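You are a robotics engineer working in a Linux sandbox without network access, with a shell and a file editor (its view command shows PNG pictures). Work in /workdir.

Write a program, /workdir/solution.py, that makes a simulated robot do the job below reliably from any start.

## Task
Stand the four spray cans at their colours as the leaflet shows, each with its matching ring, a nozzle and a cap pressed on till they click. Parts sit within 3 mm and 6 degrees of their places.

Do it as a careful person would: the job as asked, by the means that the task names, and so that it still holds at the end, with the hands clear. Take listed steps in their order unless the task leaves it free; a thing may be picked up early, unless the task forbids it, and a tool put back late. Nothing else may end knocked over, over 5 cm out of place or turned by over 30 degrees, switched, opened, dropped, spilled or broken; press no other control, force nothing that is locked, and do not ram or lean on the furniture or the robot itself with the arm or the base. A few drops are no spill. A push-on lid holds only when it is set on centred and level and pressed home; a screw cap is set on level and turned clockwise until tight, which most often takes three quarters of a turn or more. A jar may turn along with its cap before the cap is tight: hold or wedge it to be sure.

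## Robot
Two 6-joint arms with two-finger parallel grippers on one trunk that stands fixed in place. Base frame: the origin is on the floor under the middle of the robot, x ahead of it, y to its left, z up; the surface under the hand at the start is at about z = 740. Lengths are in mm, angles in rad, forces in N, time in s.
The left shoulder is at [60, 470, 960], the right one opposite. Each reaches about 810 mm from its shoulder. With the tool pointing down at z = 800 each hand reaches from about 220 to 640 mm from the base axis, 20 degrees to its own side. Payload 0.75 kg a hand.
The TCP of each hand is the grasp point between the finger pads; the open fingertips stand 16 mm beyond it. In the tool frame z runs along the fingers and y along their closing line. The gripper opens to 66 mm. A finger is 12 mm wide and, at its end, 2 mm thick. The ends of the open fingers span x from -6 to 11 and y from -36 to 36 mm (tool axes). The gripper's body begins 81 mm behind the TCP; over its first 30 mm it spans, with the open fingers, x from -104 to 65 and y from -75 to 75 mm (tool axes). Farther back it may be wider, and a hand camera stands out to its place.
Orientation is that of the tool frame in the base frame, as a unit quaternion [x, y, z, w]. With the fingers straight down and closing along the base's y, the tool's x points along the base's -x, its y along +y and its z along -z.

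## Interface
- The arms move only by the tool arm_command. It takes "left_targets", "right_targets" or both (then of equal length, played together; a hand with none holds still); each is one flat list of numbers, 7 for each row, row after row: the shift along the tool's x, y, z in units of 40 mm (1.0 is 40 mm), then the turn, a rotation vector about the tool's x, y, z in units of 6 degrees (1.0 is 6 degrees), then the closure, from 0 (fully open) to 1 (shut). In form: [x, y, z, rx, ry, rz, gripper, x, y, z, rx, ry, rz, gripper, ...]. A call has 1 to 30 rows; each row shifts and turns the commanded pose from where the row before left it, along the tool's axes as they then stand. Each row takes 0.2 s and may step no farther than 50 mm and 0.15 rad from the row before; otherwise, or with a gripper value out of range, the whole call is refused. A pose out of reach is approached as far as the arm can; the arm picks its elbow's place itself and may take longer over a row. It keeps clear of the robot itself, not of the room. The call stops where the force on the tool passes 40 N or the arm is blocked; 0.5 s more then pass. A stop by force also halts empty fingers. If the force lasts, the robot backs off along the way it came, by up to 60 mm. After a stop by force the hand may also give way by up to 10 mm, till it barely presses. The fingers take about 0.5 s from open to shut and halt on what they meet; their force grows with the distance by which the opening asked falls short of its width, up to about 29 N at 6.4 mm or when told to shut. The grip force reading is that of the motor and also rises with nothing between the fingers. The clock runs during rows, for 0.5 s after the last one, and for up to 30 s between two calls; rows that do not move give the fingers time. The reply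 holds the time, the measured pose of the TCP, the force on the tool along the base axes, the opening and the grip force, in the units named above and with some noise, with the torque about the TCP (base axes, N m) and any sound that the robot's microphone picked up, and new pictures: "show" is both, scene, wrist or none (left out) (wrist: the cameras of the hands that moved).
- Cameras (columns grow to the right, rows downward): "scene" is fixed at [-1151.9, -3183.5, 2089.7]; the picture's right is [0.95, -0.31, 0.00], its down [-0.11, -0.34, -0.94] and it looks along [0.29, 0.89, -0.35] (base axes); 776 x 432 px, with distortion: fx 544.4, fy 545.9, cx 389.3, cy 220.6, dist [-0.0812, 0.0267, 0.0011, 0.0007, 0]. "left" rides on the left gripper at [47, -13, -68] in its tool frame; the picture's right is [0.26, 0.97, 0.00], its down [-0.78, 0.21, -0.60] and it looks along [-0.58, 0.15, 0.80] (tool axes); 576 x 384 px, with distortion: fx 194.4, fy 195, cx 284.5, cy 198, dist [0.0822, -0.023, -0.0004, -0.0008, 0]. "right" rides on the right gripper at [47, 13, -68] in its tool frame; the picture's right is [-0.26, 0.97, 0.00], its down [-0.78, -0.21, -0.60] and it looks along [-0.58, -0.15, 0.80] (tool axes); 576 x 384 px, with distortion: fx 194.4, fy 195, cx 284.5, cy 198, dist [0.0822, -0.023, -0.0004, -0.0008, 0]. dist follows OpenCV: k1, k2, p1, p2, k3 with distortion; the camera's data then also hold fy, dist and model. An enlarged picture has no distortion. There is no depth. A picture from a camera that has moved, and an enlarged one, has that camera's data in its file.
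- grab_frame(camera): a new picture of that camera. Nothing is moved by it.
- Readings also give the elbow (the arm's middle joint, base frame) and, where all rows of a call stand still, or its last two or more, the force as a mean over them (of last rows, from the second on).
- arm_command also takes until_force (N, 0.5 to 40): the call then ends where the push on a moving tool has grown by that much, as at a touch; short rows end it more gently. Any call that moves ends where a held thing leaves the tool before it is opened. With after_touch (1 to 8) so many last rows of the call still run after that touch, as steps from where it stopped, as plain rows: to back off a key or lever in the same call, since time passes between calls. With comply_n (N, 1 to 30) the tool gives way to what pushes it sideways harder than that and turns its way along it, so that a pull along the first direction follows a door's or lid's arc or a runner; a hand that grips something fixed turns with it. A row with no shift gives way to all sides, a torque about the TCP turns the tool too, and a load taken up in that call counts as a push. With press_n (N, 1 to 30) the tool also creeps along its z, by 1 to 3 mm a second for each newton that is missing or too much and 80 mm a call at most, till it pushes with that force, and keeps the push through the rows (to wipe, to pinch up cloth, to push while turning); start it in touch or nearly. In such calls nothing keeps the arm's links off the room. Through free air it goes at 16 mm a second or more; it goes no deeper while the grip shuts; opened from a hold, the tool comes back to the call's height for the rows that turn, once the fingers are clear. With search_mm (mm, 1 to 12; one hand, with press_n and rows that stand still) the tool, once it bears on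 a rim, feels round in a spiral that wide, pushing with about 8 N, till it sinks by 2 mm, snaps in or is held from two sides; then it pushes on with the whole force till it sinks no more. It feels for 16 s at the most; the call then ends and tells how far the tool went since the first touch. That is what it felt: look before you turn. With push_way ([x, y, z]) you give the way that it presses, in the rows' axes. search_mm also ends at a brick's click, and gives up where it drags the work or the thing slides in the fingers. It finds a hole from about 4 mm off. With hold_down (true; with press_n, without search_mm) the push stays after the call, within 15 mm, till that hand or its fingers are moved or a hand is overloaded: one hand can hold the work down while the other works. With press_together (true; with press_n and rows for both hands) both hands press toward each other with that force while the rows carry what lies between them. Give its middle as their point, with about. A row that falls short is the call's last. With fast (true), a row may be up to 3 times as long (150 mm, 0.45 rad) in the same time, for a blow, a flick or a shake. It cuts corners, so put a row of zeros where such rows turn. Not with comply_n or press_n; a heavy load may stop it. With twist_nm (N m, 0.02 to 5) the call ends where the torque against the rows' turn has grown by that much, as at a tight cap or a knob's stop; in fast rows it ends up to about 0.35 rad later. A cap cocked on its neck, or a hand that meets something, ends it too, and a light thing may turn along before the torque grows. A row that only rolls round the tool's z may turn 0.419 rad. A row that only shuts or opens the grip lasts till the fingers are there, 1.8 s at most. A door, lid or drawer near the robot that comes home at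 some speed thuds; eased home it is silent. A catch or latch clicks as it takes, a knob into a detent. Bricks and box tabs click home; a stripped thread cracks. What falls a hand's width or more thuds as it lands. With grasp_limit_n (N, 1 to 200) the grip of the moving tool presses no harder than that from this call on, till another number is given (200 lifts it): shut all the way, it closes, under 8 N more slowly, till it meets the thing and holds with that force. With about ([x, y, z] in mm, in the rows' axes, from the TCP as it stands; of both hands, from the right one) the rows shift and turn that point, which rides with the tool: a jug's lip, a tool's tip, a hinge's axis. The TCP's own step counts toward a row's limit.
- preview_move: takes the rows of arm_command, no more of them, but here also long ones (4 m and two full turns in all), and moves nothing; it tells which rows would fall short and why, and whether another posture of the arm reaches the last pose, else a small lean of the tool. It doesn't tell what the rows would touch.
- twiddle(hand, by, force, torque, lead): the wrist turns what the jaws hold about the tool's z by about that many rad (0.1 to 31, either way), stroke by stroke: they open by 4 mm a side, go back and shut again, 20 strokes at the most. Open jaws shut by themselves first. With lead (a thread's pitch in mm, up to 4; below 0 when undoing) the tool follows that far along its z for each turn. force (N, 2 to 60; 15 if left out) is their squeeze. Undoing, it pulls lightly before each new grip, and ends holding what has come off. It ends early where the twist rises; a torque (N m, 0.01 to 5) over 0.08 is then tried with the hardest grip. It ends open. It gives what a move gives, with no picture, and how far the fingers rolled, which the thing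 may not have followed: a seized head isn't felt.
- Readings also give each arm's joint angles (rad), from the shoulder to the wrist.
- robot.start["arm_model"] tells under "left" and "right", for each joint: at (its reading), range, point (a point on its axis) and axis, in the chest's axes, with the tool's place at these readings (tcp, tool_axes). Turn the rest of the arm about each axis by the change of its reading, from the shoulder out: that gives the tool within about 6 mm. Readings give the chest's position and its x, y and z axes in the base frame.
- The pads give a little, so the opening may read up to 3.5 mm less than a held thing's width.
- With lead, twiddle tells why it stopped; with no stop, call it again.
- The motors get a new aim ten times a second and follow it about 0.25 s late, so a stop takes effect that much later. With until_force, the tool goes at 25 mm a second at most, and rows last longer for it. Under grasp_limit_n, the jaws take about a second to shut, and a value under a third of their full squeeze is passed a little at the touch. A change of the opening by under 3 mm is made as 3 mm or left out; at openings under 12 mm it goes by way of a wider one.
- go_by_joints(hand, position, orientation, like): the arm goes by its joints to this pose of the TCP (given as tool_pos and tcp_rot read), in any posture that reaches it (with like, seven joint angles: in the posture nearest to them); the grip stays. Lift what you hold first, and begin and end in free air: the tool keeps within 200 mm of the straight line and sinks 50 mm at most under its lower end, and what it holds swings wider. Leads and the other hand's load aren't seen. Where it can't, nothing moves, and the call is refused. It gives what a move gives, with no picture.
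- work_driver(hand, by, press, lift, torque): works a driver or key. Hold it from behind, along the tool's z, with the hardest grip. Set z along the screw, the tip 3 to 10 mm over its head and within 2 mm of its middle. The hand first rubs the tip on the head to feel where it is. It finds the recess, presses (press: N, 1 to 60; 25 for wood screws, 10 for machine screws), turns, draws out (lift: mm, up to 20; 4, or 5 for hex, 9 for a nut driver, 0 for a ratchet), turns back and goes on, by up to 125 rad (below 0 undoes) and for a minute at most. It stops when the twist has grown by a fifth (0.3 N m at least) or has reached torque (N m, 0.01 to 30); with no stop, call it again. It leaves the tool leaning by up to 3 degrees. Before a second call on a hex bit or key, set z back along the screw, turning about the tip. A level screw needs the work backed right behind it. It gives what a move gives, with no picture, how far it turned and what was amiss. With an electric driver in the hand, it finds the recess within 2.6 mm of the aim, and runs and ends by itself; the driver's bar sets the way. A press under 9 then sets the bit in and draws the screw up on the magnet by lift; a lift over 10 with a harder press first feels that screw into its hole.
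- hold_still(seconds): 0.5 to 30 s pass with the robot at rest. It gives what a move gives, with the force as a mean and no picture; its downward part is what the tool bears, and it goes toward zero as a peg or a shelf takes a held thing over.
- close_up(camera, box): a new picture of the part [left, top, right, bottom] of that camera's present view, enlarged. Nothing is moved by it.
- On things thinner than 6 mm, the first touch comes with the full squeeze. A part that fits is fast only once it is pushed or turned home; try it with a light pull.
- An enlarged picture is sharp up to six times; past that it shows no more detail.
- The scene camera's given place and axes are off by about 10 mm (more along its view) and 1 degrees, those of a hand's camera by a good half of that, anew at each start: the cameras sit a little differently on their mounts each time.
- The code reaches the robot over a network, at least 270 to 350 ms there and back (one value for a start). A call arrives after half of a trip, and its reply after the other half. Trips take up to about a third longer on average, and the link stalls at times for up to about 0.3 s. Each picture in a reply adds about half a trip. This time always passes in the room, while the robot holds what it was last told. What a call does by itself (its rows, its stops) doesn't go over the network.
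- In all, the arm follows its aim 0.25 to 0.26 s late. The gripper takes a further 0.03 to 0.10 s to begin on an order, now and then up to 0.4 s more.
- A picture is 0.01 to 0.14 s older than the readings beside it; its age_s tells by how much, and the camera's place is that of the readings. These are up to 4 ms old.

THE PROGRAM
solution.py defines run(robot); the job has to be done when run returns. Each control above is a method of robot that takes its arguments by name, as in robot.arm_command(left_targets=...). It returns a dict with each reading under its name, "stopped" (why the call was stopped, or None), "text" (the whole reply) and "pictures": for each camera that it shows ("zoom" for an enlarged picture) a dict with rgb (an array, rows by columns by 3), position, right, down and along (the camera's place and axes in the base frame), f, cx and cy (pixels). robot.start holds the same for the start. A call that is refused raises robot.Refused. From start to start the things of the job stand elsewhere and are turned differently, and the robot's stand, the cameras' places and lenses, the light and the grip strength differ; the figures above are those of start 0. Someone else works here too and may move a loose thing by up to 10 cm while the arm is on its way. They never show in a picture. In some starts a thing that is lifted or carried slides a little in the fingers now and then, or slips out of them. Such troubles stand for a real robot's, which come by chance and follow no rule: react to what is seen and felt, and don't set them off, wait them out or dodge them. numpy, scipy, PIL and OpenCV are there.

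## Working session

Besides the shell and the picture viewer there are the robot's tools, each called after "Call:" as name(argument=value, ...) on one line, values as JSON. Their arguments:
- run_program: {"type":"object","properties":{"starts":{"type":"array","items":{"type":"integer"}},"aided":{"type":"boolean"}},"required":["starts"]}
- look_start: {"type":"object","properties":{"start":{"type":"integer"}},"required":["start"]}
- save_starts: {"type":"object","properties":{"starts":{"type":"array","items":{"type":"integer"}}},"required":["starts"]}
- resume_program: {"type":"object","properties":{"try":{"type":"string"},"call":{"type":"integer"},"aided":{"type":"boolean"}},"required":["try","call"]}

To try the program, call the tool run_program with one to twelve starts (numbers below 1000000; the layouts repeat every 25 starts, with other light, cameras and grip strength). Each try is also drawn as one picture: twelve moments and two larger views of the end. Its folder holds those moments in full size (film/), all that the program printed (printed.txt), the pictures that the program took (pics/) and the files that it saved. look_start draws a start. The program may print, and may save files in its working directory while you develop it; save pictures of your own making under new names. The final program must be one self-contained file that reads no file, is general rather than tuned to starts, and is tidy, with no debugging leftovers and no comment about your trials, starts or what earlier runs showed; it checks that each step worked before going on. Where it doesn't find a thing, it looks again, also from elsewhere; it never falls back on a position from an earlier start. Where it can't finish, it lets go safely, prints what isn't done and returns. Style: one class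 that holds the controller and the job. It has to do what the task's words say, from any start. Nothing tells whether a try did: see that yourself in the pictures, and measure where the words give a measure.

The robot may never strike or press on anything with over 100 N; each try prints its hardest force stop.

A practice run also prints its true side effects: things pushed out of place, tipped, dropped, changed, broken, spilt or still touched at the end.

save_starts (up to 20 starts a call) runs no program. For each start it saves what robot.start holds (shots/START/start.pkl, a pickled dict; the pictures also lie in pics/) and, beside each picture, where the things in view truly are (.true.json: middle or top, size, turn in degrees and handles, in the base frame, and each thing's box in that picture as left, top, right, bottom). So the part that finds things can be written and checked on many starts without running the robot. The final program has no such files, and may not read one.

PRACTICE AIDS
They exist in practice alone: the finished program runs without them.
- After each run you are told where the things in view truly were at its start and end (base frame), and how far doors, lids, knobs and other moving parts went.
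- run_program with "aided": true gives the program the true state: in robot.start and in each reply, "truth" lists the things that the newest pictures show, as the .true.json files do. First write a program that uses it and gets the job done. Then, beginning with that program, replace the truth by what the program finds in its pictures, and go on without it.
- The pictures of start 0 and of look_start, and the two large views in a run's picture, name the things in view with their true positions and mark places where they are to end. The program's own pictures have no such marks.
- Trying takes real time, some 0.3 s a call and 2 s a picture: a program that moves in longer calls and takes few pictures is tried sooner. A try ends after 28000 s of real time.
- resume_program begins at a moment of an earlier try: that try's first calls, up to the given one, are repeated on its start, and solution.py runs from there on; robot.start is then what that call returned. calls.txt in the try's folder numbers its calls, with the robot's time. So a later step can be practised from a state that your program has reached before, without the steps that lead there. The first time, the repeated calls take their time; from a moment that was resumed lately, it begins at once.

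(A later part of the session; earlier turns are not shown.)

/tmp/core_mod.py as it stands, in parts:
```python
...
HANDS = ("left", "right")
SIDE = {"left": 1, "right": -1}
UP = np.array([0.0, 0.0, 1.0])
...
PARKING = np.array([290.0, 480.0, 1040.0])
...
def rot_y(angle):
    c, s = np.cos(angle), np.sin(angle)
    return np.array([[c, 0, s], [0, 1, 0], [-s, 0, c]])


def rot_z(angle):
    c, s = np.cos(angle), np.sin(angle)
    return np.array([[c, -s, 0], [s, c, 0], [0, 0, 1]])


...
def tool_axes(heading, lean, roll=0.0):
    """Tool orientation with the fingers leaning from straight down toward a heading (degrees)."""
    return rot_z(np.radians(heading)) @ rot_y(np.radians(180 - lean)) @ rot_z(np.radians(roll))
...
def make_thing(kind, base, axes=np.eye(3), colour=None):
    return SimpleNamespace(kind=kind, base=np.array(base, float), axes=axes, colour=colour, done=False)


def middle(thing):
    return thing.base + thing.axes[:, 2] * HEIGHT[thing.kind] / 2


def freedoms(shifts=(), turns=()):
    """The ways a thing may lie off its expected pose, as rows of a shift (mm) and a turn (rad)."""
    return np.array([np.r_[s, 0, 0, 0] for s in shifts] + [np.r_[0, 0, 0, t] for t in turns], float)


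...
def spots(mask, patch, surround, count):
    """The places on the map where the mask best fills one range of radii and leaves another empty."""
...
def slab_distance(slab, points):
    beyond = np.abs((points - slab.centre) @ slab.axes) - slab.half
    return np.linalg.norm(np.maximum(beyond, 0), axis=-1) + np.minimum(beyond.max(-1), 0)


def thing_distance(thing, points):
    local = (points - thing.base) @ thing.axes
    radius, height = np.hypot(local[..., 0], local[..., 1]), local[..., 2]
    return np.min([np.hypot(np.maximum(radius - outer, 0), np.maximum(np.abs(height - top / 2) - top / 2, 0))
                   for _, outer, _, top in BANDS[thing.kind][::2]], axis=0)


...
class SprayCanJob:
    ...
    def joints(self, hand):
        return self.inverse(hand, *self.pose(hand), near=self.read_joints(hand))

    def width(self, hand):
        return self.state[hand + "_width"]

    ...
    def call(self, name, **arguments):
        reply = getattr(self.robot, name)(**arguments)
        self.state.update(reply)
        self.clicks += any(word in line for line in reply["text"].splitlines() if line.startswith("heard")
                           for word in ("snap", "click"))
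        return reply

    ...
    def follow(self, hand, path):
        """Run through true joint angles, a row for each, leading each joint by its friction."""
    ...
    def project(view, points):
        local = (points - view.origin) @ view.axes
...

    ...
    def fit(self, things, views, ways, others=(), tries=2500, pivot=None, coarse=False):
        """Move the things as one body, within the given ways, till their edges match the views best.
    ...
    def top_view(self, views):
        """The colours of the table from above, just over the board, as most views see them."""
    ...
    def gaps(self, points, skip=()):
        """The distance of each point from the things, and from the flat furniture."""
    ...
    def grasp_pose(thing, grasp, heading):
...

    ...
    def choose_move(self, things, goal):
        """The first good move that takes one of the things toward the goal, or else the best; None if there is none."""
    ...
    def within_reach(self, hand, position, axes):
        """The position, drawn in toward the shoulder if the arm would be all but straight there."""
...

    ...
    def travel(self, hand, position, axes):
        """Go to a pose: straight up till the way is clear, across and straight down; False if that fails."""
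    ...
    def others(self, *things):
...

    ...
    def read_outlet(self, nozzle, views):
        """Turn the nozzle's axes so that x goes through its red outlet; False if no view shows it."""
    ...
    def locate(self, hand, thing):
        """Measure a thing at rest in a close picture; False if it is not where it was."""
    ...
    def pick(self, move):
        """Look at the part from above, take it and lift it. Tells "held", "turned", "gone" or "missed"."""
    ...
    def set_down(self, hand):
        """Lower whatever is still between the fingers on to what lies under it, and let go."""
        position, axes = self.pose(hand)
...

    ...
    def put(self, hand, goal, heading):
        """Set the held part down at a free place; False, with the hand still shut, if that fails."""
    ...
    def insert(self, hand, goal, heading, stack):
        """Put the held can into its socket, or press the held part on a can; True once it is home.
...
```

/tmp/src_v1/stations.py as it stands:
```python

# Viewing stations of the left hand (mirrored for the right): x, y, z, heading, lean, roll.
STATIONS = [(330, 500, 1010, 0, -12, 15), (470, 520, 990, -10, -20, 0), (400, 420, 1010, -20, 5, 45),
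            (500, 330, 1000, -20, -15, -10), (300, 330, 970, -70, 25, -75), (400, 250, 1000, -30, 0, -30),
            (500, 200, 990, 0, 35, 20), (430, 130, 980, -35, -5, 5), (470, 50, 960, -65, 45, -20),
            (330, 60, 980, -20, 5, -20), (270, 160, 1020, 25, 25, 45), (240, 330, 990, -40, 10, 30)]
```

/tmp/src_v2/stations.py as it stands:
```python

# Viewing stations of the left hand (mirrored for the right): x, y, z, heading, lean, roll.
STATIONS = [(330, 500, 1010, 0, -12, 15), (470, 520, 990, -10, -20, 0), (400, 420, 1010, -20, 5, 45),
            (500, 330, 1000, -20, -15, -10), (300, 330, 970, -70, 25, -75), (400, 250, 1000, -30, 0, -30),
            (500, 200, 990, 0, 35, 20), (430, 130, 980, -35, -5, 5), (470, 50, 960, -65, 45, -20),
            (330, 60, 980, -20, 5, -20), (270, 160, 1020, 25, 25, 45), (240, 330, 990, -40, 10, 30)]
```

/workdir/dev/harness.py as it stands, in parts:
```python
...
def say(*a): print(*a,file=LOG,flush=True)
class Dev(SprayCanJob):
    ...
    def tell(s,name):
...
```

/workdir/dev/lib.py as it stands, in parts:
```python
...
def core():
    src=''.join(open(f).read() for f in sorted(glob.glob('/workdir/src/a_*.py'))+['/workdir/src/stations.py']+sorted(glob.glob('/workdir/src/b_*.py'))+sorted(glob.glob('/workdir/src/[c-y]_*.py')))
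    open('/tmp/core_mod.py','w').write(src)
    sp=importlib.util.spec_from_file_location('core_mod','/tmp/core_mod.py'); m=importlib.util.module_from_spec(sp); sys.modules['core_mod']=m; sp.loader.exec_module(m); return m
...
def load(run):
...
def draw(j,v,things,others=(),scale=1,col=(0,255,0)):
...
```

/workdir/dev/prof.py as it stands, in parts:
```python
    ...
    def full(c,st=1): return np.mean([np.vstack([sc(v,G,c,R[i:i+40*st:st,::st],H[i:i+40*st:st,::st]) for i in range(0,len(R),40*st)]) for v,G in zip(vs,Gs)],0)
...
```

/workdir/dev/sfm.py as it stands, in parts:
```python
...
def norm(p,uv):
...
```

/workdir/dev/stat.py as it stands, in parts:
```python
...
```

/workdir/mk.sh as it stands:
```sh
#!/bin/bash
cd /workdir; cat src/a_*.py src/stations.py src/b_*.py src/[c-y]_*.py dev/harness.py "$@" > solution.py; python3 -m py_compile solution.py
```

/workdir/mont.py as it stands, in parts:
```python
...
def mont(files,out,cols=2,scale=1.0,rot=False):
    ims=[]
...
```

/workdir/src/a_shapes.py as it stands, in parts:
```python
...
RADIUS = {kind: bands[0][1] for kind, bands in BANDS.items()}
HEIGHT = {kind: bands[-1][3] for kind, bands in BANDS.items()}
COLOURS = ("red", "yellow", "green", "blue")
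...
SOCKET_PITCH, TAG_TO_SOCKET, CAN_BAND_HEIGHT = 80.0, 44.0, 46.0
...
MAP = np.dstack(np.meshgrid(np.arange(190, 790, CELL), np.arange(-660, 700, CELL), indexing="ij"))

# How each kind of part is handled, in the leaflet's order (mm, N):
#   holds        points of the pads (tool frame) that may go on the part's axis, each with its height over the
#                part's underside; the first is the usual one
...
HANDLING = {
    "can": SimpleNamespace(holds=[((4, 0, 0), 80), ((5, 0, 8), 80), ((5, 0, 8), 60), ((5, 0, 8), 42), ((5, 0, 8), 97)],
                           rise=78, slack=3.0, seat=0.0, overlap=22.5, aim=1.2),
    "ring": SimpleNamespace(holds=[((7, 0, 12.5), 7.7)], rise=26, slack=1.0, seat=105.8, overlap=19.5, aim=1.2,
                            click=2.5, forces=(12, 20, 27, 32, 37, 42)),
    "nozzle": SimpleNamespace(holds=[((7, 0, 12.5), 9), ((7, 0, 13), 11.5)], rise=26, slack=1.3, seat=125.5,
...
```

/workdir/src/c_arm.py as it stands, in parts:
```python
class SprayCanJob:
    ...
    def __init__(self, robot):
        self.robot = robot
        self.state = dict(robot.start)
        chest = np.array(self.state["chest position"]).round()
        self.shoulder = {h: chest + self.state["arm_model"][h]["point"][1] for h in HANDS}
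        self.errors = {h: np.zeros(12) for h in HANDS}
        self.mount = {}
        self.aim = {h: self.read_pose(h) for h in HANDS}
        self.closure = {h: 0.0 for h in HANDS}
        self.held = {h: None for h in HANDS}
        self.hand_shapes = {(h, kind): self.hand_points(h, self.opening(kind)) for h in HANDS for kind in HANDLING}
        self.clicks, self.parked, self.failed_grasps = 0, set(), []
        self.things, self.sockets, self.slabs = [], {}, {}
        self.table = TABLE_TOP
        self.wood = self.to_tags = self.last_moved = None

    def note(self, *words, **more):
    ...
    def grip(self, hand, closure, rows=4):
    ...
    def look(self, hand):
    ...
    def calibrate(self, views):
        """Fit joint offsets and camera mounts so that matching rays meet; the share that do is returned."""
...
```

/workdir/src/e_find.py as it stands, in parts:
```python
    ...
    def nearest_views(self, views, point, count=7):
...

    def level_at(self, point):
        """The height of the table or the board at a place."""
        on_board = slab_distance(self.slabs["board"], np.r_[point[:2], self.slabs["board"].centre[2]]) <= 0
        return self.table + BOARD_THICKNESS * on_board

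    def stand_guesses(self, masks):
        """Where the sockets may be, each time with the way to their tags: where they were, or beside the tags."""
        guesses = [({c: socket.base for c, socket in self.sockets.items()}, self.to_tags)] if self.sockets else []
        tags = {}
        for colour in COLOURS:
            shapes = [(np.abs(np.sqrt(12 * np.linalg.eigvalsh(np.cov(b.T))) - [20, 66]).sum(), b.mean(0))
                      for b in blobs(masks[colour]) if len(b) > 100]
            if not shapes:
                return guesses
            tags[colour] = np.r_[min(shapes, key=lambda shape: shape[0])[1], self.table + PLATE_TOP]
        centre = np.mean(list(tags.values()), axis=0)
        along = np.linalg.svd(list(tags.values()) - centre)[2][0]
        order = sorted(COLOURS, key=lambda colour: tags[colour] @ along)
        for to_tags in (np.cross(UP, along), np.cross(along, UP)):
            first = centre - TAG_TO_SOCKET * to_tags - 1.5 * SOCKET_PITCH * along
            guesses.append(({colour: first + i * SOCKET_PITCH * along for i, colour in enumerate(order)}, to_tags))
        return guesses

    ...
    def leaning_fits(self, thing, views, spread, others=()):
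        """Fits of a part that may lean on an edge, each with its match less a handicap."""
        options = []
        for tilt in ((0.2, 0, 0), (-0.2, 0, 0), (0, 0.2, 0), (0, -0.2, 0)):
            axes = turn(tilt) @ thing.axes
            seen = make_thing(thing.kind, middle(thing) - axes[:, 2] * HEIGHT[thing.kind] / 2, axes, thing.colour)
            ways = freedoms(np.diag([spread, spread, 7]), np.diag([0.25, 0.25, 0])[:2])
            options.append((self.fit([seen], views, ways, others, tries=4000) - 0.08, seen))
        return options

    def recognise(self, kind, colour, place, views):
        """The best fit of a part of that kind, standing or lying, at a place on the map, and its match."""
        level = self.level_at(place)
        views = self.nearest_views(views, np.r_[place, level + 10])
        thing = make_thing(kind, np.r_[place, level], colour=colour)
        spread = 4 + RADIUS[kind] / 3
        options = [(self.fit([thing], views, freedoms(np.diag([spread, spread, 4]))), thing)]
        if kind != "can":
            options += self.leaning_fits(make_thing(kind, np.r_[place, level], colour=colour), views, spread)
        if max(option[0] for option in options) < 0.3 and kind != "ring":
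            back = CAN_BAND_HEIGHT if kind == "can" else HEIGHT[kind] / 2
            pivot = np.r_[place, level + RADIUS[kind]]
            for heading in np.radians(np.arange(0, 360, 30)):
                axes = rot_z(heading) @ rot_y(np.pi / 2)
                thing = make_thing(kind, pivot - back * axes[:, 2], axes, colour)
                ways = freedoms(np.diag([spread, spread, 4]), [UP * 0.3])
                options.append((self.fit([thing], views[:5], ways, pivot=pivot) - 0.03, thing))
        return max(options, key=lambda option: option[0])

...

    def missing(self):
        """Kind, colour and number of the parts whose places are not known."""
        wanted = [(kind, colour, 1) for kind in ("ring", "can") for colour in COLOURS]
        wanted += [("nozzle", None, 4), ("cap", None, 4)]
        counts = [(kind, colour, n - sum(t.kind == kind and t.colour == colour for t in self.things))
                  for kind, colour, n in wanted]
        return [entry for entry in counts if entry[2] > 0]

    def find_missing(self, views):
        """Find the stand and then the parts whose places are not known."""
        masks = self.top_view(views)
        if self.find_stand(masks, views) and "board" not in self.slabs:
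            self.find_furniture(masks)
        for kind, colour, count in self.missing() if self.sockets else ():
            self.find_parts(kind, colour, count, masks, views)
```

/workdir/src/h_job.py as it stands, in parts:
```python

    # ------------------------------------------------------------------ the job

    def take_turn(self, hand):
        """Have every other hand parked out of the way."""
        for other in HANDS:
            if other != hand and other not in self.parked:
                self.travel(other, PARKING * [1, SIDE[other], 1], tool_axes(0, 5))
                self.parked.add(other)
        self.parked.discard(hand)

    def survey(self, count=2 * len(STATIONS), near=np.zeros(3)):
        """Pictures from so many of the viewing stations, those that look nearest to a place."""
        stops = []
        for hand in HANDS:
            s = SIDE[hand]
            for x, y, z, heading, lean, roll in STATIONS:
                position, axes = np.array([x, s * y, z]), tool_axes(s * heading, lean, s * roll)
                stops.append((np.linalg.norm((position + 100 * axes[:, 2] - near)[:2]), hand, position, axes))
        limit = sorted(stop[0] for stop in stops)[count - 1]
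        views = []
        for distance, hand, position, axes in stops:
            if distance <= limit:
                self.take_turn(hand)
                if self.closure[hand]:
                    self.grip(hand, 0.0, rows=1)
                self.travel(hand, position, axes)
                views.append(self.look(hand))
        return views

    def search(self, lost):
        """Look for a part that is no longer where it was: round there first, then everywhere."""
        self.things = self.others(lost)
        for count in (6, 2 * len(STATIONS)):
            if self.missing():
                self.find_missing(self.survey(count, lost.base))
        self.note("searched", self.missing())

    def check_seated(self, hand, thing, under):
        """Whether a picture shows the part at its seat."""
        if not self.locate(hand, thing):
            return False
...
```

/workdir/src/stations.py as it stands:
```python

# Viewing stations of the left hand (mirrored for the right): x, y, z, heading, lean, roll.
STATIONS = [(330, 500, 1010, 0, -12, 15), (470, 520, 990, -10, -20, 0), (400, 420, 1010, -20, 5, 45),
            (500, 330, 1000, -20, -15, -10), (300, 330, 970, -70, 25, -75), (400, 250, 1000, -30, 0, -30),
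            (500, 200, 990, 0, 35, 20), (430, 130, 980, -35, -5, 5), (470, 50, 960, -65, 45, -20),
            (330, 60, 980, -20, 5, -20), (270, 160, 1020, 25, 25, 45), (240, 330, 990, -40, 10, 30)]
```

```bash
cd /workdir && grep -E "found\? can" runs/01[34]_*/log.txt | grep -E "\] 0\.(2|3[0-3]|[01])" | cut -c1-150 | head; for r in 013_start2 013_start7 013_start8 013_start34 014_start1 014_start5 014_start11 014_start13; do grep -E "found\?" runs/$r/log.txt | grep -E "\] 0\.([012])" | cut -c1-140| head -3; done
```

```text
runs/013_start8/log.txt:[50 t64] found? can yellow [576. 412.] 0.32 [573.49 367.64 766.85] [-0.09  1.    0.  ] 
runs/013_start8/log.txt:[50 t64] found? can green [628. 200.] 0.23 [611.62 201.35 745.5 ] [0. 0. 1.] 
runs/013_start8/log.txt:[50 t64] found? can blue [464. 440.] 0.33 [458.11 384.1  766.72] [0.03 1.   0.  ] 
runs/014_start10/log.txt:[239 t455] found? can green [ 656. -112.] 0.05 [642.73 -99.16 748.96] [0. 0. 1.] 
runs/014_start10/log.txt:[239 t455] found? can green [672. -84.] 0.05 [621.26 -94.55 769.82] [1.   0.01 0.  ] 
runs/014_start10/log.txt:[239 t455] found? can green [ 698. -104.] 0.06 [ 663.69 -116.71  780.21] [0.97 0.25 0.  ] 
runs/014_start10/log.txt:[289 t531] found? can green [ 658. -118.] 0.06 [ 701.64 -111.07  776.55] [-0.88 -0.48  0.  ] 
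runs/014_start10/log.txt:[289 t531] found? can green [670. -88.] 0.05 [ 664.3  -104.22  744.01] [0. 0. 1.] 
runs/014_start10/log.txt:[412 t767] found? can green [ 708. -136.] 0.26 [699.64 -97.78 767.41] [-0.04 -1.    0.  ] 
runs/014_start10/log.txt:[412 t767] found? can blue [ 646. -220.] 0.1 [ 609.88 -188.49  776.16] [ 0.51 -0.86  0.  ] 
[50 t64] found? can green [628. 200.] 0.23 [611.62 201.35 745.5 ] [0. 0. 1.] 
[396 t707] found? nozzle None [768. 208.] 0.22 [763.25 200.72 746.02] [-0.01  1.    0.  ] 
[396 t707] found? nozzle None [410. 316.] 0.15 [412.83 312.72 743.38] [-0.04  0.43  0.9 ] 
[446 t772] found? nozzle None [770. 208.] 0.18 [754.24 207.79 749.68] [1.   0.08 0.  ] 
[582 t966] found? nozzle None [ 544. -278.] 0.29 [ 540.95 -277.81  748.06] [0. 0. 1.] 
```

```bash
cd /workdir && python3 - <<'EOF'
E='src/e_find.py'
s=open(E).read()
a=s.index('    def level_at('); b=s.index('    def stand_guesses(')
s=s[:a]+'''    def level_at(self, point):
        """The height of the table, the board or the stand's plate at a place."""
        under = [slab for slab in (self.slabs[name] for name in ("table", "board", "plate"))
                 if slab_distance(slab, np.r_[point[:2], slab.centre[2]]) <= 0]
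        return max(slab.centre[2] + slab.half[2] for slab in under)

'''+s[b:]
a=s.index('    def recognise('); b=s.index('    def missing(')
s=s[:a]+'''    def tipped_fits(self, kind, place, views, spread, tilt, sway, lift):
        """Fits of a part tipped by about so many radians, toward all sides, each with its match less a handicap."""
        can = kind == "can"
        back = CAN_BAND_HEIGHT if can else HEIGHT[kind] / 2
        pivot = np.r_[place, self.level_at(place) + RADIUS[kind] * np.sin(tilt) + back * np.cos(tilt) + 0.6 * lift]
        options = []
        for heading in np.radians(np.arange(0, 360, 30)):
            axes = rot_z(heading) @ rot_y(tilt)
            thing = make_thing(kind, pivot - back * axes[:, 2], axes)
            ways = freedoms(np.diag([spread, spread, 4 + lift]), [UP * 0.3, sway * axes[:, 1]])
            options.append((self.fit([thing], views, ways, tries=3000 + 200 * lift, pivot=pivot, coarse=can) - 0.03, thing))
        return options

    def recognise(self, kind, place, views):
        """The best fit of a part of that kind, standing or tipped, at a place on the map, and its match."""
        def best(options):
            apart = [(match, thing) for match, thing in options
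                     if all(thing_distance(other, middle(thing)) > 4 for other in self.things)]
            return max(apart, key=lambda option: option[0], default=(0.0, None))

        base, can = np.r_[place, self.level_at(place)], kind == "can"
        views = self.nearest_views(views, base + 10 * UP)
        spread, thing = 24 if can else 4 + RADIUS[kind] / 3, make_thing(kind, base)
        options = [(self.fit([thing], views, freedoms(np.diag([spread, spread, 4])), coarse=can), thing)]
        if not can:
            options += self.leaning_fits(make_thing(kind, base), views, spread)
        for pose in TIPPED[kind]:
            if best(options)[0] < CONVINCING[kind] + 0.03:
                options += self.tipped_fits(kind, place, views, spread, *pose)
        return best(options)

    def find_parts(self, kind, colour, count, masks, views, doubt):
        """Add up to so many loose parts of a kind to the known things; the stand's plate is searched last."""
        mask = masks[colour or {"nozzle": "white", "cap": "dark"}[kind]].copy()
        cells = np.dstack([MAP, np.full(MAP.shape[:2], self.table + 12)])
        mask[slab_distance(self.slabs["leaflet"], cells) < 0] = 0
        for thing in self.things:
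            mask[thing_distance(thing, cells) < 3] = 0
        patch, surround = {"can": ((0, 18), (45, 55)), "ring": ((18, 25), (0, 12)), "nozzle": ((0, 6), (14, 20)),
                           "cap": ((0, 16), (32, 40))}[kind]
        plate = slab_distance(self.slabs["plate"], cells) < 3
        for place in spots(mask * ~plate, patch, surround, count + 3) + spots(mask * plate, patch, surround, 3):
            match, thing = self.recognise(kind, place, views)
            self.note("found?", kind, colour, place, match, thing and thing.base, thing and thing.axes[:, 2])
            if match > CONVINCING[kind] - doubt:
                thing.colour = colour
                if kind == "nozzle":
                    self.read_outlet(thing, self.nearest_views(views, thing.base, 12))
                self.things.append(thing)
                count -= 1
                if count == 0:
                    break

'''+s[b:]
s=s.replace("def find_missing(self, views):","def find_missing(self, views, doubt=0.0):").replace("self.find_parts(kind, colour, count, masks, views)","self.find_parts(kind, colour, count, masks, views, doubt)")
s=s.replace("axes, thing.colour)","axes)")
open(E,'w').write(s)
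S='src/a_shapes.py'
s=open(S).read()
s=s.replace('''
# How each kind of part is handled''','''
# How well a part has to match the viewing stations' pictures, and how it may have come to rest other than upright:
# its tilt, how far that may be off (rad) and how much higher than the ground it may be (mm).
CONVINCING = {"can": 0.27, "ring": 0.32, "nozzle": 0.34, "cap": 0.34}
LYING, PROPPED, PERCHED = (np.pi / 2, 0.0, 0), (1.45, 0.4, 18), (0.2, 0.25, 18)
TIPPED = {"can": (LYING, PROPPED, PERCHED), "ring": (), "nozzle": (LYING,), "cap": (LYING,)}

# How each kind of part is handled''')
open(S,'w').write(s)

open('src/h_job.py','w').write('''
    # ------------------------------------------------------------------ the job

    def take_turn(self, hand):
        """Have every other hand parked out of the way."""
        for other in HANDS:
            if other != hand and other not in self.parked:
                if any(self.travel(other, PARKING * [1, SIDE[other], 1], tool_axes(0, 5)) for _ in range(2)):
                    self.parked.add(other)
        self.parked.discard(hand)

    def survey(self, shift):
        """Pictures of both hands from the viewing stations, moved by a shift where there is room."""
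        views = []
        for hand in HANDS:
            self.take_turn(hand)
            self.grip(hand, 0.0, rows=1)
            s = SIDE[hand]
            for *place, heading, lean, roll in STATIONS:
                axes = tool_axes(s * heading, lean, s * roll)
                position = self.within_reach(hand, np.add(place, shift) * [1, s, 1], axes)
                if self.slabs and min(map(np.min, self.gaps(position + self.hand_shapes[hand, "can"][0] @ axes.T))) < 25:
                    continue
                self.travel(hand, position, axes)
                views.append(self.look(hand))
        return views

    def take_stock(self, lost=None):
        """Find the stand and all loose parts anew, looking again from elsewhere while some are missing."""
        self.things = self.others(lost)
        for attempt, shift in enumerate(SURVEY_SHIFTS):
            views = self.survey(shift)
            if not self.sockets:
                self.note("calib", self.calibrate(views))
            if attempt == 0:
                self.things = [t for t in self.things if t.done or t.base[2] > self.table + HEIGHT["can"] / 2]
            self.find_missing(views, 0.03 * attempt)
            self.note("missing", self.missing())
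            if len(self.missing()) <= self.given_up:
                return
        self.given_up = len(self.missing())

    def seated(self, hand, thing, under):
        """Whether a picture shows the part at its seat."""
        seen = self.locate(hand, thing)
        self.note("seated", thing.base - under.base - HANDLING[thing.kind].seat * UP)
        return seen and np.linalg.norm(thing.base - under.base - HANDLING[thing.kind].seat * UP) < 7

    def make_move(self, move, colour):
        """Take a part to the move's goal, which is the place of a colour if one is given.

        False if things are no longer known to be where they are thought to be."""
        hand, thing, goal = move.hand, move.thing, move.goal
        stack = self.stack(colour) if colour else []
        self.take_turn(hand)
        if colour and not stack:
            socket = self.sockets[colour]
            if not (self.travel(hand, socket.base + 75 * UP, self.grasp_pose(goal, move.grasp, move.place)[1])
                    and self.locate(hand, socket)):
                return False
            goal.base = socket.base
        outcome = self.pick(move)
        self.note("pick", outcome)
        origin = make_thing(thing.kind, thing.base, thing.axes)
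        if outcome == "missed":
            self.failed_grasps.append(self.grasp_pose(thing, move.grasp, move.pick))
            return self.locate(hand, thing)
        if outcome != "held":
            return outcome == "turned"
        arrived = self.insert(hand, goal, move.place, stack) if colour else self.put(hand, goal, move.place)
        self.note("delivered", arrived)
        self.tell(thing.colour or thing.kind)
        if self.held[hand]:
            if not self.put(hand, origin, move.pick):
                self.set_down(hand)
            return False
        if arrived and colour and (stack or self.seated(hand, thing, self.sockets[colour])):
            thing.done = colour
            return True
        return arrived and not colour or self.locate(hand, thing)

    def advance(self, kind, colour):
        """Make the next move that brings a part toward its place at a colour; False if there is none."""
        under = self.sockets[colour] if kind == "can" else self.stack(colour)[0]
        facing = rot_z(np.arctan2(self.to_tags[1], self.to_tags[0]))
        goal = make_thing(kind, under.base + HANDLING[kind].seat * UP, facing)
        loose = [t for t in self.things if t.kind == kind and not t.done and t.colour in (colour, None)]
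        loose.sort(key=lambda t: (t is not self.last_moved, np.linalg.norm(t.base - goal.base)))
        move = self.choose_move(loose, goal)
        if not move:
            self.note("NO PLAN", kind, colour, [t.base for t in loose])
            return False
        self.note("PLAN", kind, colour, move.cost, move.hand, move.grasp.height, move.grasp.lean, move.pick, move.place, move.thing.base, move.goal.base, move.goal.axes[:, 2], move.goal is goal)
        self.last_moved = move.thing
        if not self.make_move(move, colour if move.goal is goal else None):
            self.take_stock()
        return True

    def assemble(self):
        """Work through the leaflet's steps, in each from the middle sockets outward."""
        order = sorted(COLOURS, key=lambda colour: abs(self.sockets[colour].base[1]))
        for step, kind in enumerate(HANDLING):
            for colour in 2 * order:
                for _ in range(5):
                    if len(self.stack(colour)) != step or not self.advance(kind, colour):
                        break
''')
s=open('src/stations.py').read()
s+='SURVEY_SHIFTS = ((0, 0, 0), (85, -30, 10), (-30, 110, 20))\n'
open('src/stations.py','w').write(s)
C='src/c_arm.py'
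s=open(C).read()
s=s.replace("self.clicks, self.parked, self.failed_grasps = 0, set(), []","self.clicks, self.given_up, self.parked, self.failed_grasps = 0, 0, set(), []")
open(C,'w').write(s)
EOF
```

```text
(no output)
```

```bash
cd /workdir && python3 - <<'EOF'
def sub(path, old, new):
    s=open(path).read(); assert s.count(old)==1,(path,old,s.count(old)); open(path,'w').write(s.replace(old,new))
H='src/h_job.py'
sub(H,"            self.take_stock()\n","            self.take_stock(move.thing)\n")
sub(H,"views = self.survey(shift)","views = self.survey(np.multiply(shift, [bool(self.slabs), 1, 1]))")
EOF
cat > dev/e4.py <<'EOF'
def experiment(j):
    j.take_stock()
    for h in HANDS: e=j.errors[h]; say(h,np.degrees(e[:6]),e[6:9],np.degrees(e[9:]))
    j.assemble(); j.take_turn(None)
EOF
cat > dev/dropper.py <<'EOF'
def make_dropper(j,kinds,prob,most):
    rnd=np.random.default_rng(int(abs(j.state['left_tool_pos'][0]*10+j.state['right_tool_pos'][1]*37))+SEED)
    swing=j.swing; call=j.call; st=dict(n=0)
    def dswing(hand,q):
        t=j.held[hand]; start=j.joints(hand)
        if not t or t.kind not in kinds or st['n']>=most or rnd.random()>prob or np.abs(q-start).max()<.2: return swing(hand,q)
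        st['n']+=1
        path=np.linspace(start,q,int(np.abs(q-start).max()/0.08)+2)[1:]
        k=int(rnd.uniform(.1,.9)*len(path)); path=path[max(0,k-20):k+3]
        if k>20: swing(hand,path[0]); k=20
        def dcall(name,**a):
            key=hand+'_targets'
            if key in a:
                R=np.array(a[key]).reshape(-1,7); R[k:,6]=0; a[key]=R.ravel().tolist()
            return call(name,**a)
        j.call=dcall; j.follow(hand,path); j.call=call
        j.grip(hand,1.0,5); say('DROPPED',j.ncall,t.kind,t.colour,j.pose(hand)[0],j.width(hand))
        return False
    j.swing=dswing
EOF
cat > dev/e6.py <<'EOF'
SEED=0
def experiment(j):
    j.take_stock()
    make_dropper(j,['can'],.6,3)
    order = sorted(COLOURS, key=lambda colour: abs(j.sockets[colour].base[1]))
    for colour in 2*order:
        for _ in range(6):
            if j.stack(colour) or not j.advance('can',colour): break
    j.take_turn(None)
EOF
./mk.sh dev/e4.py
```

```text
(no output)
```

Call:
run_program(starts=[3,10,11,13], aided=true)

```text
start 3: the program ran to its end; ended at 1295 s after 669 calls; force stops 0; side effects: none; picture: runs/018_start3/film.png
truly, at the start (base frame, mm): can stand middle [587.0, -47.0, 764.0], turned -89.0 degrees; red spray can middle [445.0, 204.0, 813.0], turned -112.0 degrees; yellow spray can middle [584.0, 432.0, 766.0], turned -176.0 degrees; green spray can middle [659.0, 194.0, 813.0], turned 167.0 degrees; blue spray can middle [480.0, 324.0, 813.0], turned -43.0 degrees; red colour ring middle [482.0, -90.0, 754.0], turned -89.0 degrees; white nozzle middle [413.0, 39.0, 755.0], turned 78.0 degrees; black safety cap middle [493.0, -296.0, 763.0], turned 56.0 degrees; yellow colour ring middle [451.0, 115.0, 754.0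], turned -111.0 degrees; white nozzle middle [429.0, -43.0, 755.0], turned -94.0 degrees; black safety cap middle [528.0, -429.0, 763.0], turned -25.0 degrees; green colour ring middle [496.0, -208.0, 754.0], turned -94.0 degrees; white nozzle middle [405.0, -79.0, 755.0], turned -89.0 degrees; black safety cap middle [679.0, -308.0, 763.0], turned -140.0 degrees; blue colour ring middle [481.0, -7.0, 754.0], turned -89.0 degrees; white nozzle middle [406.0, -139.0, 755.0], turned -89.0 degrees
truly, at the end (base frame, mm): can stand middle [586.0, -48.0, 764.0], turned -89.0 degrees; red spray can middle [595.0, 72.0, 823.0], turned 168.0 degrees; yellow spray can middle [596.0, -8.0, 823.0], turned 2.0 degrees; green spray can middle [596.0, -88.0, 823.0], turned 173.0 degrees; blue spray can middle [597.0, -167.0, 823.0], turned -92.0 degrees; red colour ring middle [595.0, 72.0, 870.0], turned -81.0 degrees; white nozzle middle [595.0, 72.0, 890.0], turned -91.0 degrees; black safety cap middle [596.0, -8.0, 890.0], turned 77.0 degrees; yellow colour ring middle [596.0, -8.0, 870.0], turned -125.0 degrees; white nozzle middle [596.0, -8.0, 890.0], turned -86.0 degrees; black safety cap middle [597.0, -167.0, 890.0], turned 45.0 degrees; green colour ring middle [596.0, -88.0, 870.0], turned -34.0 degrees; white nozzle middle [596.0, -88.0, 890.0], turned -93.0 degrees; blue colour ring middle [597.0, -167.0, 870.0], turned -108.0 degrees; white nozzle middle [597.0, -167.0, 890.0], turned -91.0 degrees; black safety cap middle [596.0, -88.0, 890.0], turned 132.0 degrees
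stacks {'red': 4, 'yellow': 4, 'green': 4, 'blue': 4} cpu 107

start 10: the program ran to its end; ended at 1335 s after 696 calls; force stops 0; side effects: none; picture: runs/018_start10/film.png
truly, at the start (base frame, mm): can stand middle [591.0, -48.0, 764.0], turned -91.0 degrees; red spray can middle [527.0, 199.0, 813.0], turned -91.0 degrees; yellow spray can middle [594.0, 448.0, 766.0], turned -179.0 degrees; green spray can middle [654.0, 231.0, 813.0], turned -119.0 degrees; blue spray can middle [435.0, 374.0, 805.0], turned 175.0 degrees; red colour ring middle [466.0, -87.0, 754.0], turned -107.0 degrees; white nozzle middle [419.0, 36.0, 755.0], turned 115.0 degrees; black safety cap middle [449.0, -322.0, 763.0], turned 39.0 degrees; yellow colour ring middle [444.0, 121.0, 754.0], turned -33.0 degrees; white nozzle middle [410.0, -13.0, 755.0], turned -91.0 degrees; black safety cap middle [526.0, -360.0, 763.0], turned -68.0 degrees; green colour ring middle [458.0, -209.0, 754.0], turned 63.0 degrees; white nozzle middle [408.0, -73.0, 755.0], turned -91.0 degrees; black safety cap middle [639.0, -300.0, 763.0], turned -19.0 degrees; blue colour ring middle [487.0, -3.0, 754.0], turned -91.0 degrees; white nozzle middle [407.0, -133.0, 755.0], turned -91.0 degrees
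truly, at the end (base frame, mm): can stand middle [590.0, -48.0, 764.0], turned -91.0 degrees; red spray can middle [603.0, 71.0, 823.0], turned -53.0 degrees; yellow spray can middle [601.0, -9.0, 823.0], turned 64.0 degrees; green spray can middle [599.0, -88.0, 823.0], turned -123.0 degrees; blue spray can middle [597.0, -169.0, 823.0], turned -168.0 degrees; red colour ring middle [603.0, 71.0, 870.0], turned -108.0 degrees; white nozzle middle [601.0, -9.0, 890.0], turned -89.0 degrees; black safety cap middle [603.0, 71.0, 890.0], turned 68.0 degrees; yellow colour ring middle [601.0, -9.0, 870.0], turned -30.0 degrees; white nozzle middle [603.0, 71.0, 890.0], turned -97.0 degrees; black safety cap middle [599.0, -88.0, 890.0], turned 50.0 degrees; green colour ring middle [599.0, -88.0, 870.0], turned 141.0 degrees; white nozzle middle [599.0, -88.0, 890.0], turned -89.0 degrees; black safety cap middle [601.0, -9.0, 890.0], turned 28.0 degrees; blue colour ring middle [597.0, -169.0, 870.0], turned -109.0 degrees; white nozzle middle [597.0, -169.0, 890.0], turned -95.0 degrees
stacks {'red': 4, 'yellow': 4, 'green': 4, 'blue': 4} cpu 110

start 11: the program ran to its end; ended at 1111 s after 571 calls; force stops 0; side effects: none; picture: runs/018_start11/film.png
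truly, at the start (base frame, mm): can stand middle [532.0, -57.0, 764.0], turned -91.0 degrees; red spray can middle [347.0, 163.0, 813.0], turned 66.0 degrees; yellow spray can middle [481.0, 276.0, 813.0], turned 108.0 degrees; green spray can middle [526.0, 170.0, 813.0], turned 172.0 degrees; blue spray can middle [343.0, 434.0, 766.0], turned 180.0 degrees; red colour ring middle [385.0, -91.0, 754.0], turned -90.0 degrees; white nozzle middle [308.0, 40.0, 755.0], turned -90.0 degrees; black safety cap middle [371.0, -319.0, 763.0], turned -80.0 degrees; yellow colour ring middle [385.0, 75.0, 754.0], turned -90.0 degrees; white nozzle middle [318.0, -15.0, 755.0], turned 29.0 degrees; black safety cap middle [420.0, -375.0, 763.0], turned -90.0 degrees; green colour ring middle [366.0, -210.0, 754.0], turned -62.0 degrees; white nozzle middle [316.0, -90.0, 755.0], turned -57.0 degrees; black safety cap middle [568.0, -292.0, 763.0], turned -19.0 degrees; blue colour ring middle [408.0, -6.0, 754.0], turned 95.0 degrees; white nozzle middle [308.0, -140.0, 755.0], turned -90.0 degrees
truly, at the end (base frame, mm): can stand middle [532.0, -57.0, 764.0], turned -91.0 degrees; red spray can middle [544.0, 63.0, 823.0], turned 7.0 degrees; yellow spray can middle [542.0, -18.0, 823.0], turned -163.0 degrees; green spray can middle [541.0, -97.0, 823.0], turned -178.0 degrees; blue spray can middle [540.0, -178.0, 823.0], turned -34.0 degrees; red colour ring middle [544.0, 63.0, 870.0], turned -89.0 degrees; white nozzle middle [544.0, 63.0, 890.0], turned -91.0 degrees; black safety cap middle [544.0, 63.0, 890.0], turned -60.0 degrees; yellow colour ring middle [542.0, -18.0, 870.0], turned -131.0 degrees; white nozzle middle [542.0, -18.0, 890.0], turned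 -82.0 degrees; black safety cap middle [541.0, -97.0, 890.0], turned 9.0 degrees; green colour ring middle [541.0, -97.0, 870.0], turned 7.0 degrees; white nozzle middle [541.0, -97.0, 890.0], turned -87.0 degrees; blue colour ring middle [540.0, -178.0, 870.0], turned 45.0 degrees; white nozzle middle [540.0, -178.0, 890.0], turned -94.0 degrees; black safety cap middle [540.0, -178.0, 890.0], turned -21.0 degrees
stacks {'red': 4, 'yellow': 4, 'green': 4, 'blue': 4} cpu 72

start 13: the program ran to its end; ended at 1114 s after 607 calls; force stops 0; side effects: none; picture: runs/018_start13/film.png
truly, at the start (base frame, mm): can stand middle [497.0, -96.0, 764.0], turned -90.0 degrees; red spray can middle [381.0, 142.0, 813.0], turned 87.0 degrees; yellow spray can middle [411.0, 340.0, 805.0], turned -156.0 degrees; green spray can middle [553.0, 220.0, 813.0], turned 153.0 degrees; blue spray can middle [418.0, 239.0, 813.0], turned -90.0 degrees; red colour ring middle [392.0, -137.0, 754.0], turned -90.0 degrees; white nozzle middle [315.0, -6.0, 755.0], turned -90.0 degrees; black safety cap middle [361.0, -356.0, 763.0], turned -149.0 degrees; yellow colour ring middle [392.0, 29.0, 754.0], turned -90.0 degrees; white nozzle middle [331.0, -66.0, 755.0], turned 55.0 degrees; black safety cap middle [465.0, -435.0, 763.0], turned 94.0 degrees; green colour ring middle [392.0, -220.0, 754.0], turned -90.0 degrees; white nozzle middle [315.0, -126.0, 755.0], turned -90.0 degrees; black safety cap middle [506.0, -305.0, 763.0], turned -41.0 degrees; blue colour ring middle [392.0, -54.0, 754.0], turned -90.0 degrees; white nozzle middle [315.0, -186.0, 755.0], turned -90.0 degrees
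truly, at the end (base frame, mm): can stand middle [496.0, -96.0, 764.0], turned -90.0 degrees; red spray can middle [507.0, 23.0, 823.0], turned 47.0 degrees; yellow spray can middle [506.0, -56.0, 823.0], turned 135.0 degrees; green spray can middle [506.0, -136.0, 823.0], turned 62.0 degrees; blue spray can middle [506.0, -216.0, 823.0], turned -150.0 degrees; red colour ring middle [507.0, 23.0, 870.0], turned 9.0 degrees; black safety cap middle [506.0, -56.0, 890.0], turned 142.0 degrees; yellow colour ring middle [506.0, -56.0, 870.0], turned -109.0 degrees; black safety cap middle [506.0, -216.0, 890.0], turned 146.0 degrees; green colour ring middle [506.0, -136.0, 870.0], turned -122.0 degrees; black safety cap middle [507.0, 23.0, 890.0], turned -82.0 degrees; blue colour ring middle [506.0, -216.0, 870.0], turned -100.0 degrees; white nozzle middle [506.0, -216.0, 890.0], turned -91.0 degrees; black safety cap middle [506.0, -136.0, 890.0], turned -32.0 degrees
stacks {'red': 4, 'yellow': 4, 'green': 4, 'blue': 4} cpu 67
```

```bash
cd /workdir/dev && cat > t23.py <<'EOF'
from lib import *
from types import SimpleNamespace as NS
import re
def wrap(a): return (a+180)%360-180
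ims=[]
for run in sys.argv[1:]:
    j,V,d=load(run); j.top_view(V[:24])
    log=open(f'/workdir/runs/{run}/log.txt').read()
    for what,n in re.findall(r'(locate|held) nozzle .* v(\d+)',log):
        v=V[int(n)]; nxt=V[int(n)+1]
        t=min([t for t in nxt.things if t.kind=='nozzle'],key=lambda t:np.linalg.norm((t.base-v.tcp)))
        t=NS(**t.__dict__)
        tr=[x for x in v.truth if 'nozzle' in x['name']]
        if not tr: continue
        tr=min(tr,key=lambda x:np.linalg.norm(x['centre']-C.middle(t)))
        if np.linalg.norm(tr['centre']-C.middle(t))>12: continue
        e0=wrap(np.degrees(np.arctan2(t.axes[1,0],t.axes[0,0]))-tr['yaw']+90)
        ok=j.read_outlet(t,[v])
        e1=wrap(np.degrees(np.arctan2(t.axes[1,0],t.axes[0,0]))-tr['yaw']+90)
        c=v.origin-t.base; face=wrap(np.degrees(np.arctan2(c[1],c[0]))-tr['yaw']+90)
        print(run,what,n,'true yaw',tr['yaw'],'believed err %.1f'%e0,'read',ok,'%.1f'%e1,'camera off outlet %.0f'%face,'elev %.0f'%np.degrees(np.arctan2(c[2],np.hypot(*c[:2]))))
        if what=='held':
            im=draw(j,v,[t]); u=j.project(v,(t.base+t.axes@C.OUTLET)[None])[0]; cv2.circle(im,tuple(u.astype(int)),4,(255,0,0),1); ims.append(im)
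mont(ims[:9],'/tmp/m.png',3,.7)
EOF
python3 t23.py 018_start11 018_start10
```

```text
018_start11 locate 56 true yaw -90.0 believed err -7.5 read False -7.5 camera off outlet 120 elev 23
018_start11 held 57 true yaw -82.0 believed err -8.9 read True -1.5 camera off outlet 1 elev 19
018_start11 locate 59 true yaw -57.0 believed err -0.3 read False -0.3 camera off outlet -94 elev 25
018_start11 held 60 true yaw -91.0 believed err 0.5 read True 0.5 camera off outlet -11 elev 30
018_start11 locate 62 true yaw -90.0 believed err -2.8 read False -2.8 camera off outlet 57 elev 69
018_start11 held 63 true yaw -89.0 believed err -1.7 read True -4.1 camera off outlet 38 elev 30
018_start11 locate 65 true yaw -87.0 believed err -4.0 read False -4.0 camera off outlet 4 elev -10
018_start11 held 66 true yaw -92.0 believed err 1.1 read True -0.5 camera off outlet 0 elev 36
018_start10 locate 83 true yaw -91.0 believed err -5.4 read False -5.4 camera off outlet -89 elev 46
018_start10 locate 85 true yaw -91.0 believed err -5.4 read False -5.4 camera off outlet -41 elev 24
018_start10 held 86 true yaw -89.0 believed err -3.6 read True -2.8 camera off outlet 26 elev 17
018_start10 locate 88 true yaw -91.0 believed err -6.2 read False -6.2 camera off outlet -48 elev 28
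018_start10 held 89 true yaw -98.0 believed err 5.5 read True 0.6 camera off outlet -7 elev 21
018_start10 locate 91 true yaw -91.0 believed err -7.2 read False -7.2 camera off outlet -33 elev 34
018_start10 held 92 true yaw -88.0 believed err -4.2 read True -1.5 camera off outlet 4 elev 23
018_start10 locate 94 true yaw -89.0 believed err -3.5 read False -3.5 camera off outlet 8 elev -10
018_start10 held 95 true yaw -95.0 believed err 2.6 read True -1.8 camera off outlet 9 elev 41
```

View /tmp/m.png

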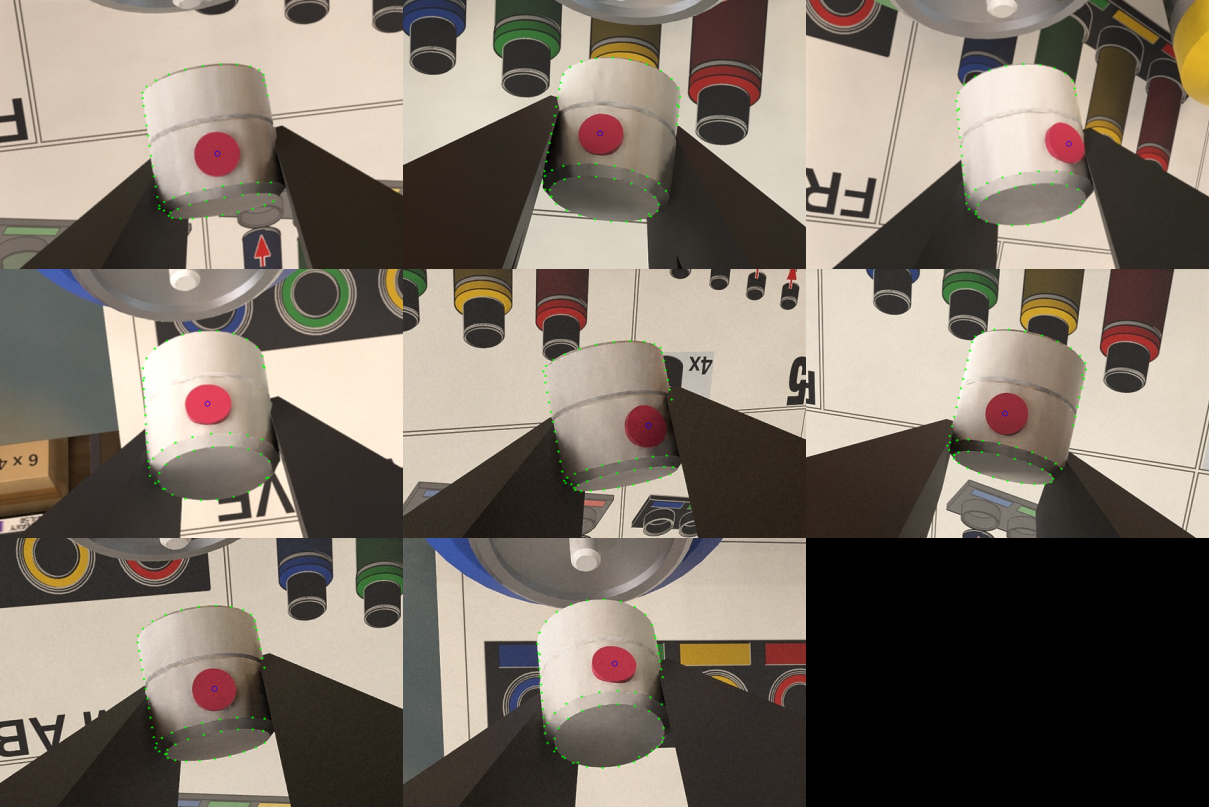

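```bash
cd /workdir && cat > sum.sh <<'EOF'
#!/bin/bash
# one line per run: kind(lean)xhovers for each move, plus events
for r in "$@"; do echo -n "$(basename $r): "; awk '/PLAN/&&!/NO PLAN/{if(k)printf "%s%s/%d ",k,l,h; k=substr($4,1,3); if($NF=="False")k=k">"; l=$9; h=0} /^hover/{h++} /pick (gone|missed|turned)/{k=k"!"$4} /delivered False/{k=k"!FAIL"} /STOPPED/{k=k"!STOP"} /DROPPED/{k=k"!DROP"} /ROWS swing/{k=k"~"} /NO PLAN/{printf "NOPLAN-%s-%s ",$5,$6} /missing \[\(/{printf "MISSING "} /Traceback/{printf "CRASH "} /thud/{k=k"!thud"} /out of reach/{k=k"!reach"} END{printf "%s%s/%d\n",k,l,h}' $r/log.txt; done
EOF
chmod +x sum.sh; ./sum.sh runs/018_*; python3 dev/stat.py nozzle runs/018_*/log.txt | cut -c1-200 | head -30
```

```text
018_start10: can~70/1 can44/1 can>38/0 can44/1 can>25/0 can44/1 rin!gone44/0 rin>5/0 rin50/1 rin44/1 rin38/1 rin32/1 noz>15/0 noz50/1 noz50/1 noz44/1 noz25/1 cap44/1 cap>5/0 cap44/1 cap44/1 cap32/1
018_start11: can50/1 can38/1 can>32/0 can38/1 can>~50/0 can38/1 rin44/1 rin38/1 rin32/1 rin32/1 noz~44/1 noz32/1 noz32/1 noz25/1 cap44/1 cap>5/0 cap38/1 cap32/1 cap25/1
018_start13: can32/1 can>5/0 can32/1 can>15/0 can25/1 can>5/0 can25/1 rin44/1 rin25/1 rin15/1 rin5/1 noz32/1 noz25/1 noz15/2 noz5/1 cap44/2 cap32/1 cap15/1 cap5/1
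018_start3: can~62/1 can44/1 can>44/0 can38/1 can>5/0 can38/1 rin!thud!STOP!FAIL44/0 rin44/1 rin44/1 rin38/1 rin32/1 noz~~50/1 noz>15/0 noz~~50/1 noz44/1 noz32/1 cap~~50/1 cap>38/0 cap44/1 cap44/1 cap32/1
start10 447 r L9 h220 hm0.73 hov(-0.1 0.1) (0.8 -0.0 5.8) (1.2 -0.3 5.7) (0.9 -0.2 4.4) (0.6 0.7 5.1) (1.5 0.1 4.9) p8:-0.1[-0.8 -1.1] p12:-0.5 p16:-1.6 p20:-3.2 SNAP p25:-6.4 True
start10 478 l L9 h160 hm0.81 hov(0.4 0.3) (-0.7 -0.1 5.4) (0.3 -0.9 5.3) (0.3 -1.2 4.3) (0.6 -0.8 4.2) (0.7 -1.6 4.1) p8:-0.4[-1.0 1.1] p12:-0.3 p16:-1.8 SNAP p20:-5.3 True
start10 510 r L9 h200 hm0.71 hov(0.4 -0.4) (0.3 -0.7 4.8) (0.9 0.3 5.0) (1.1 -0.1 4.6) p8:-0.8[-0.6 -0.5] p12:-0.8 p16:-0.9 p20:-2.9 SNAP p25:-6.1 True
start10 544 r L9 h200 hm0.73 hov(0.4 -0.3) (0.3 -1.3 7.7) (0.8 -0.5 4.9) (2.0 -0.5 3.1) p8:-0.0[-0.8 -0.1] p12:-0.1 p16:-1.0 p20:-1.9 SNAP p25:-5.3 True
start11 328 r L9 h200 hm0.62 hov(-0.3 -0.4) (0.8 -0.2 5.8) (1.1 0.3 6.0) (0.7 -0.1 6.1) p8:-0.4[-0.3 -0.2] p12:-0.2 p16:-0.5 p20:-2.4 SNAP p25:-5.4 True
start11 360 l L9 h160 hm0.8 hov(-0.2 0.5) (0.1 0.2 6.5) (0.4 -0.5 5.0) (0.4 -0.4 3.9) p8:0.6[-1.5 0.7] p12:0.4 p16:-0.2 p20:-1.8 SNAP p25:-5.1 True
start11 387 r L9 h230 hm0.74 hov(0.2 0.2) (0.1 -0.2 6.3) (0.4 0.9 5.6) (0.0 0.7 5.2) p8:0.8[-0.7 -0.8] p12:0.8 p16:-0.1 p20:-1.3 SNAP p25:-5.1 True
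start11 417 r L9 h190 hm0.63 hov(-0.1 -0.1) (1.3 0.3 5.6) (1.4 0.4 4.0) p8:0.3[-0.9 -0.6] p12:-0.0 p16:-0.4 p20:-1.2 SNAP p25:-4.5 True
start13 359 l L9 h150 hm0.54 hov(-0.1 0.4) (0.2 0.0 4.8) (1.4 -0.8 4.7) (1.0 -0.3 4.2) p8:-0.2[-0.7 1.1] p12:-0.3 p16:-0.3 p20:-2.2 SNAP p25:-5.1 True
start13 388 r L9 h210 hm0.79 hov(-0.3 -0.5) (-0.7 -0.2 4.9) (1.6 0.7 4.6) (3.1 0.0 2.7) p8:0.2[-1.9 -0.6] p12:0.3 p16:0.1 p20:-1.9 SNAP p25:-4.7 True
start13 415 r L9 h210 hm0.68 hov(-0.1 0.2) (0.6 -1.2 3.2) p8:0.1[-0.2 -0.2] p12:0.1 p16:-0.3 p20:-1.7 SNAP p25:-5.3 True
start13 463 r L9 h230 hm0.66 hov(0.2 -0.2) (1.0 0.8 3.8) p8:0.2[-0.1 0.0] p12:0.0 p16:-1.1 p20:-2.3 SNAP p25:-6.2 True
start3 398 r L9 h210 hm0.73 hov(-0.0 -0.3) (0.9 -0.0 5.3) (1.1 0.5 4.5) (1.4 0.2 5.3) (1.0 0.2 5.2) p8:-0.1[-0.1 -0.2] p12:-0.5 p16:-1.2 p20:-2.7 SNAP p25:-5.8 True
start3 451 l L9 h160 hm0.71 hov(0.1 0.1) (-0.8 1.2 7.0) (0.8 -1.0 5.8) (0.7 -0.8 5.9) (0.8 -0.9 5.8) p8:0.2[-0.5 0.3] p12:0.2 p16:0.3 p20:-3.0 SNAP p25:-6.0 True
start3 480 r L9 h200 hm0.67 hov(-0.6 -0.1) (-0.5 0.6 5.4) (1.3 -0.5 4.8) (1.6 -0.5 4.9) p8:-0.0[-0.7 -0.3] p12:-0.3 p16:-1.8 p20:-2.9 SNAP p25:-5.6 True
start3 511 r L9 h190 hm0.78 hov(0.3 -0.6) (-0.2 -0.6 6.1) (1.6 -0.5 4.7) (1.4 -0.7 4.6) (1.6 -0.0 4.5) p8:0.3[-1.3 -1.2] p12:-0.3 p16:-0.7 p20:-2.5 SNAP p25:-5.4 True
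```

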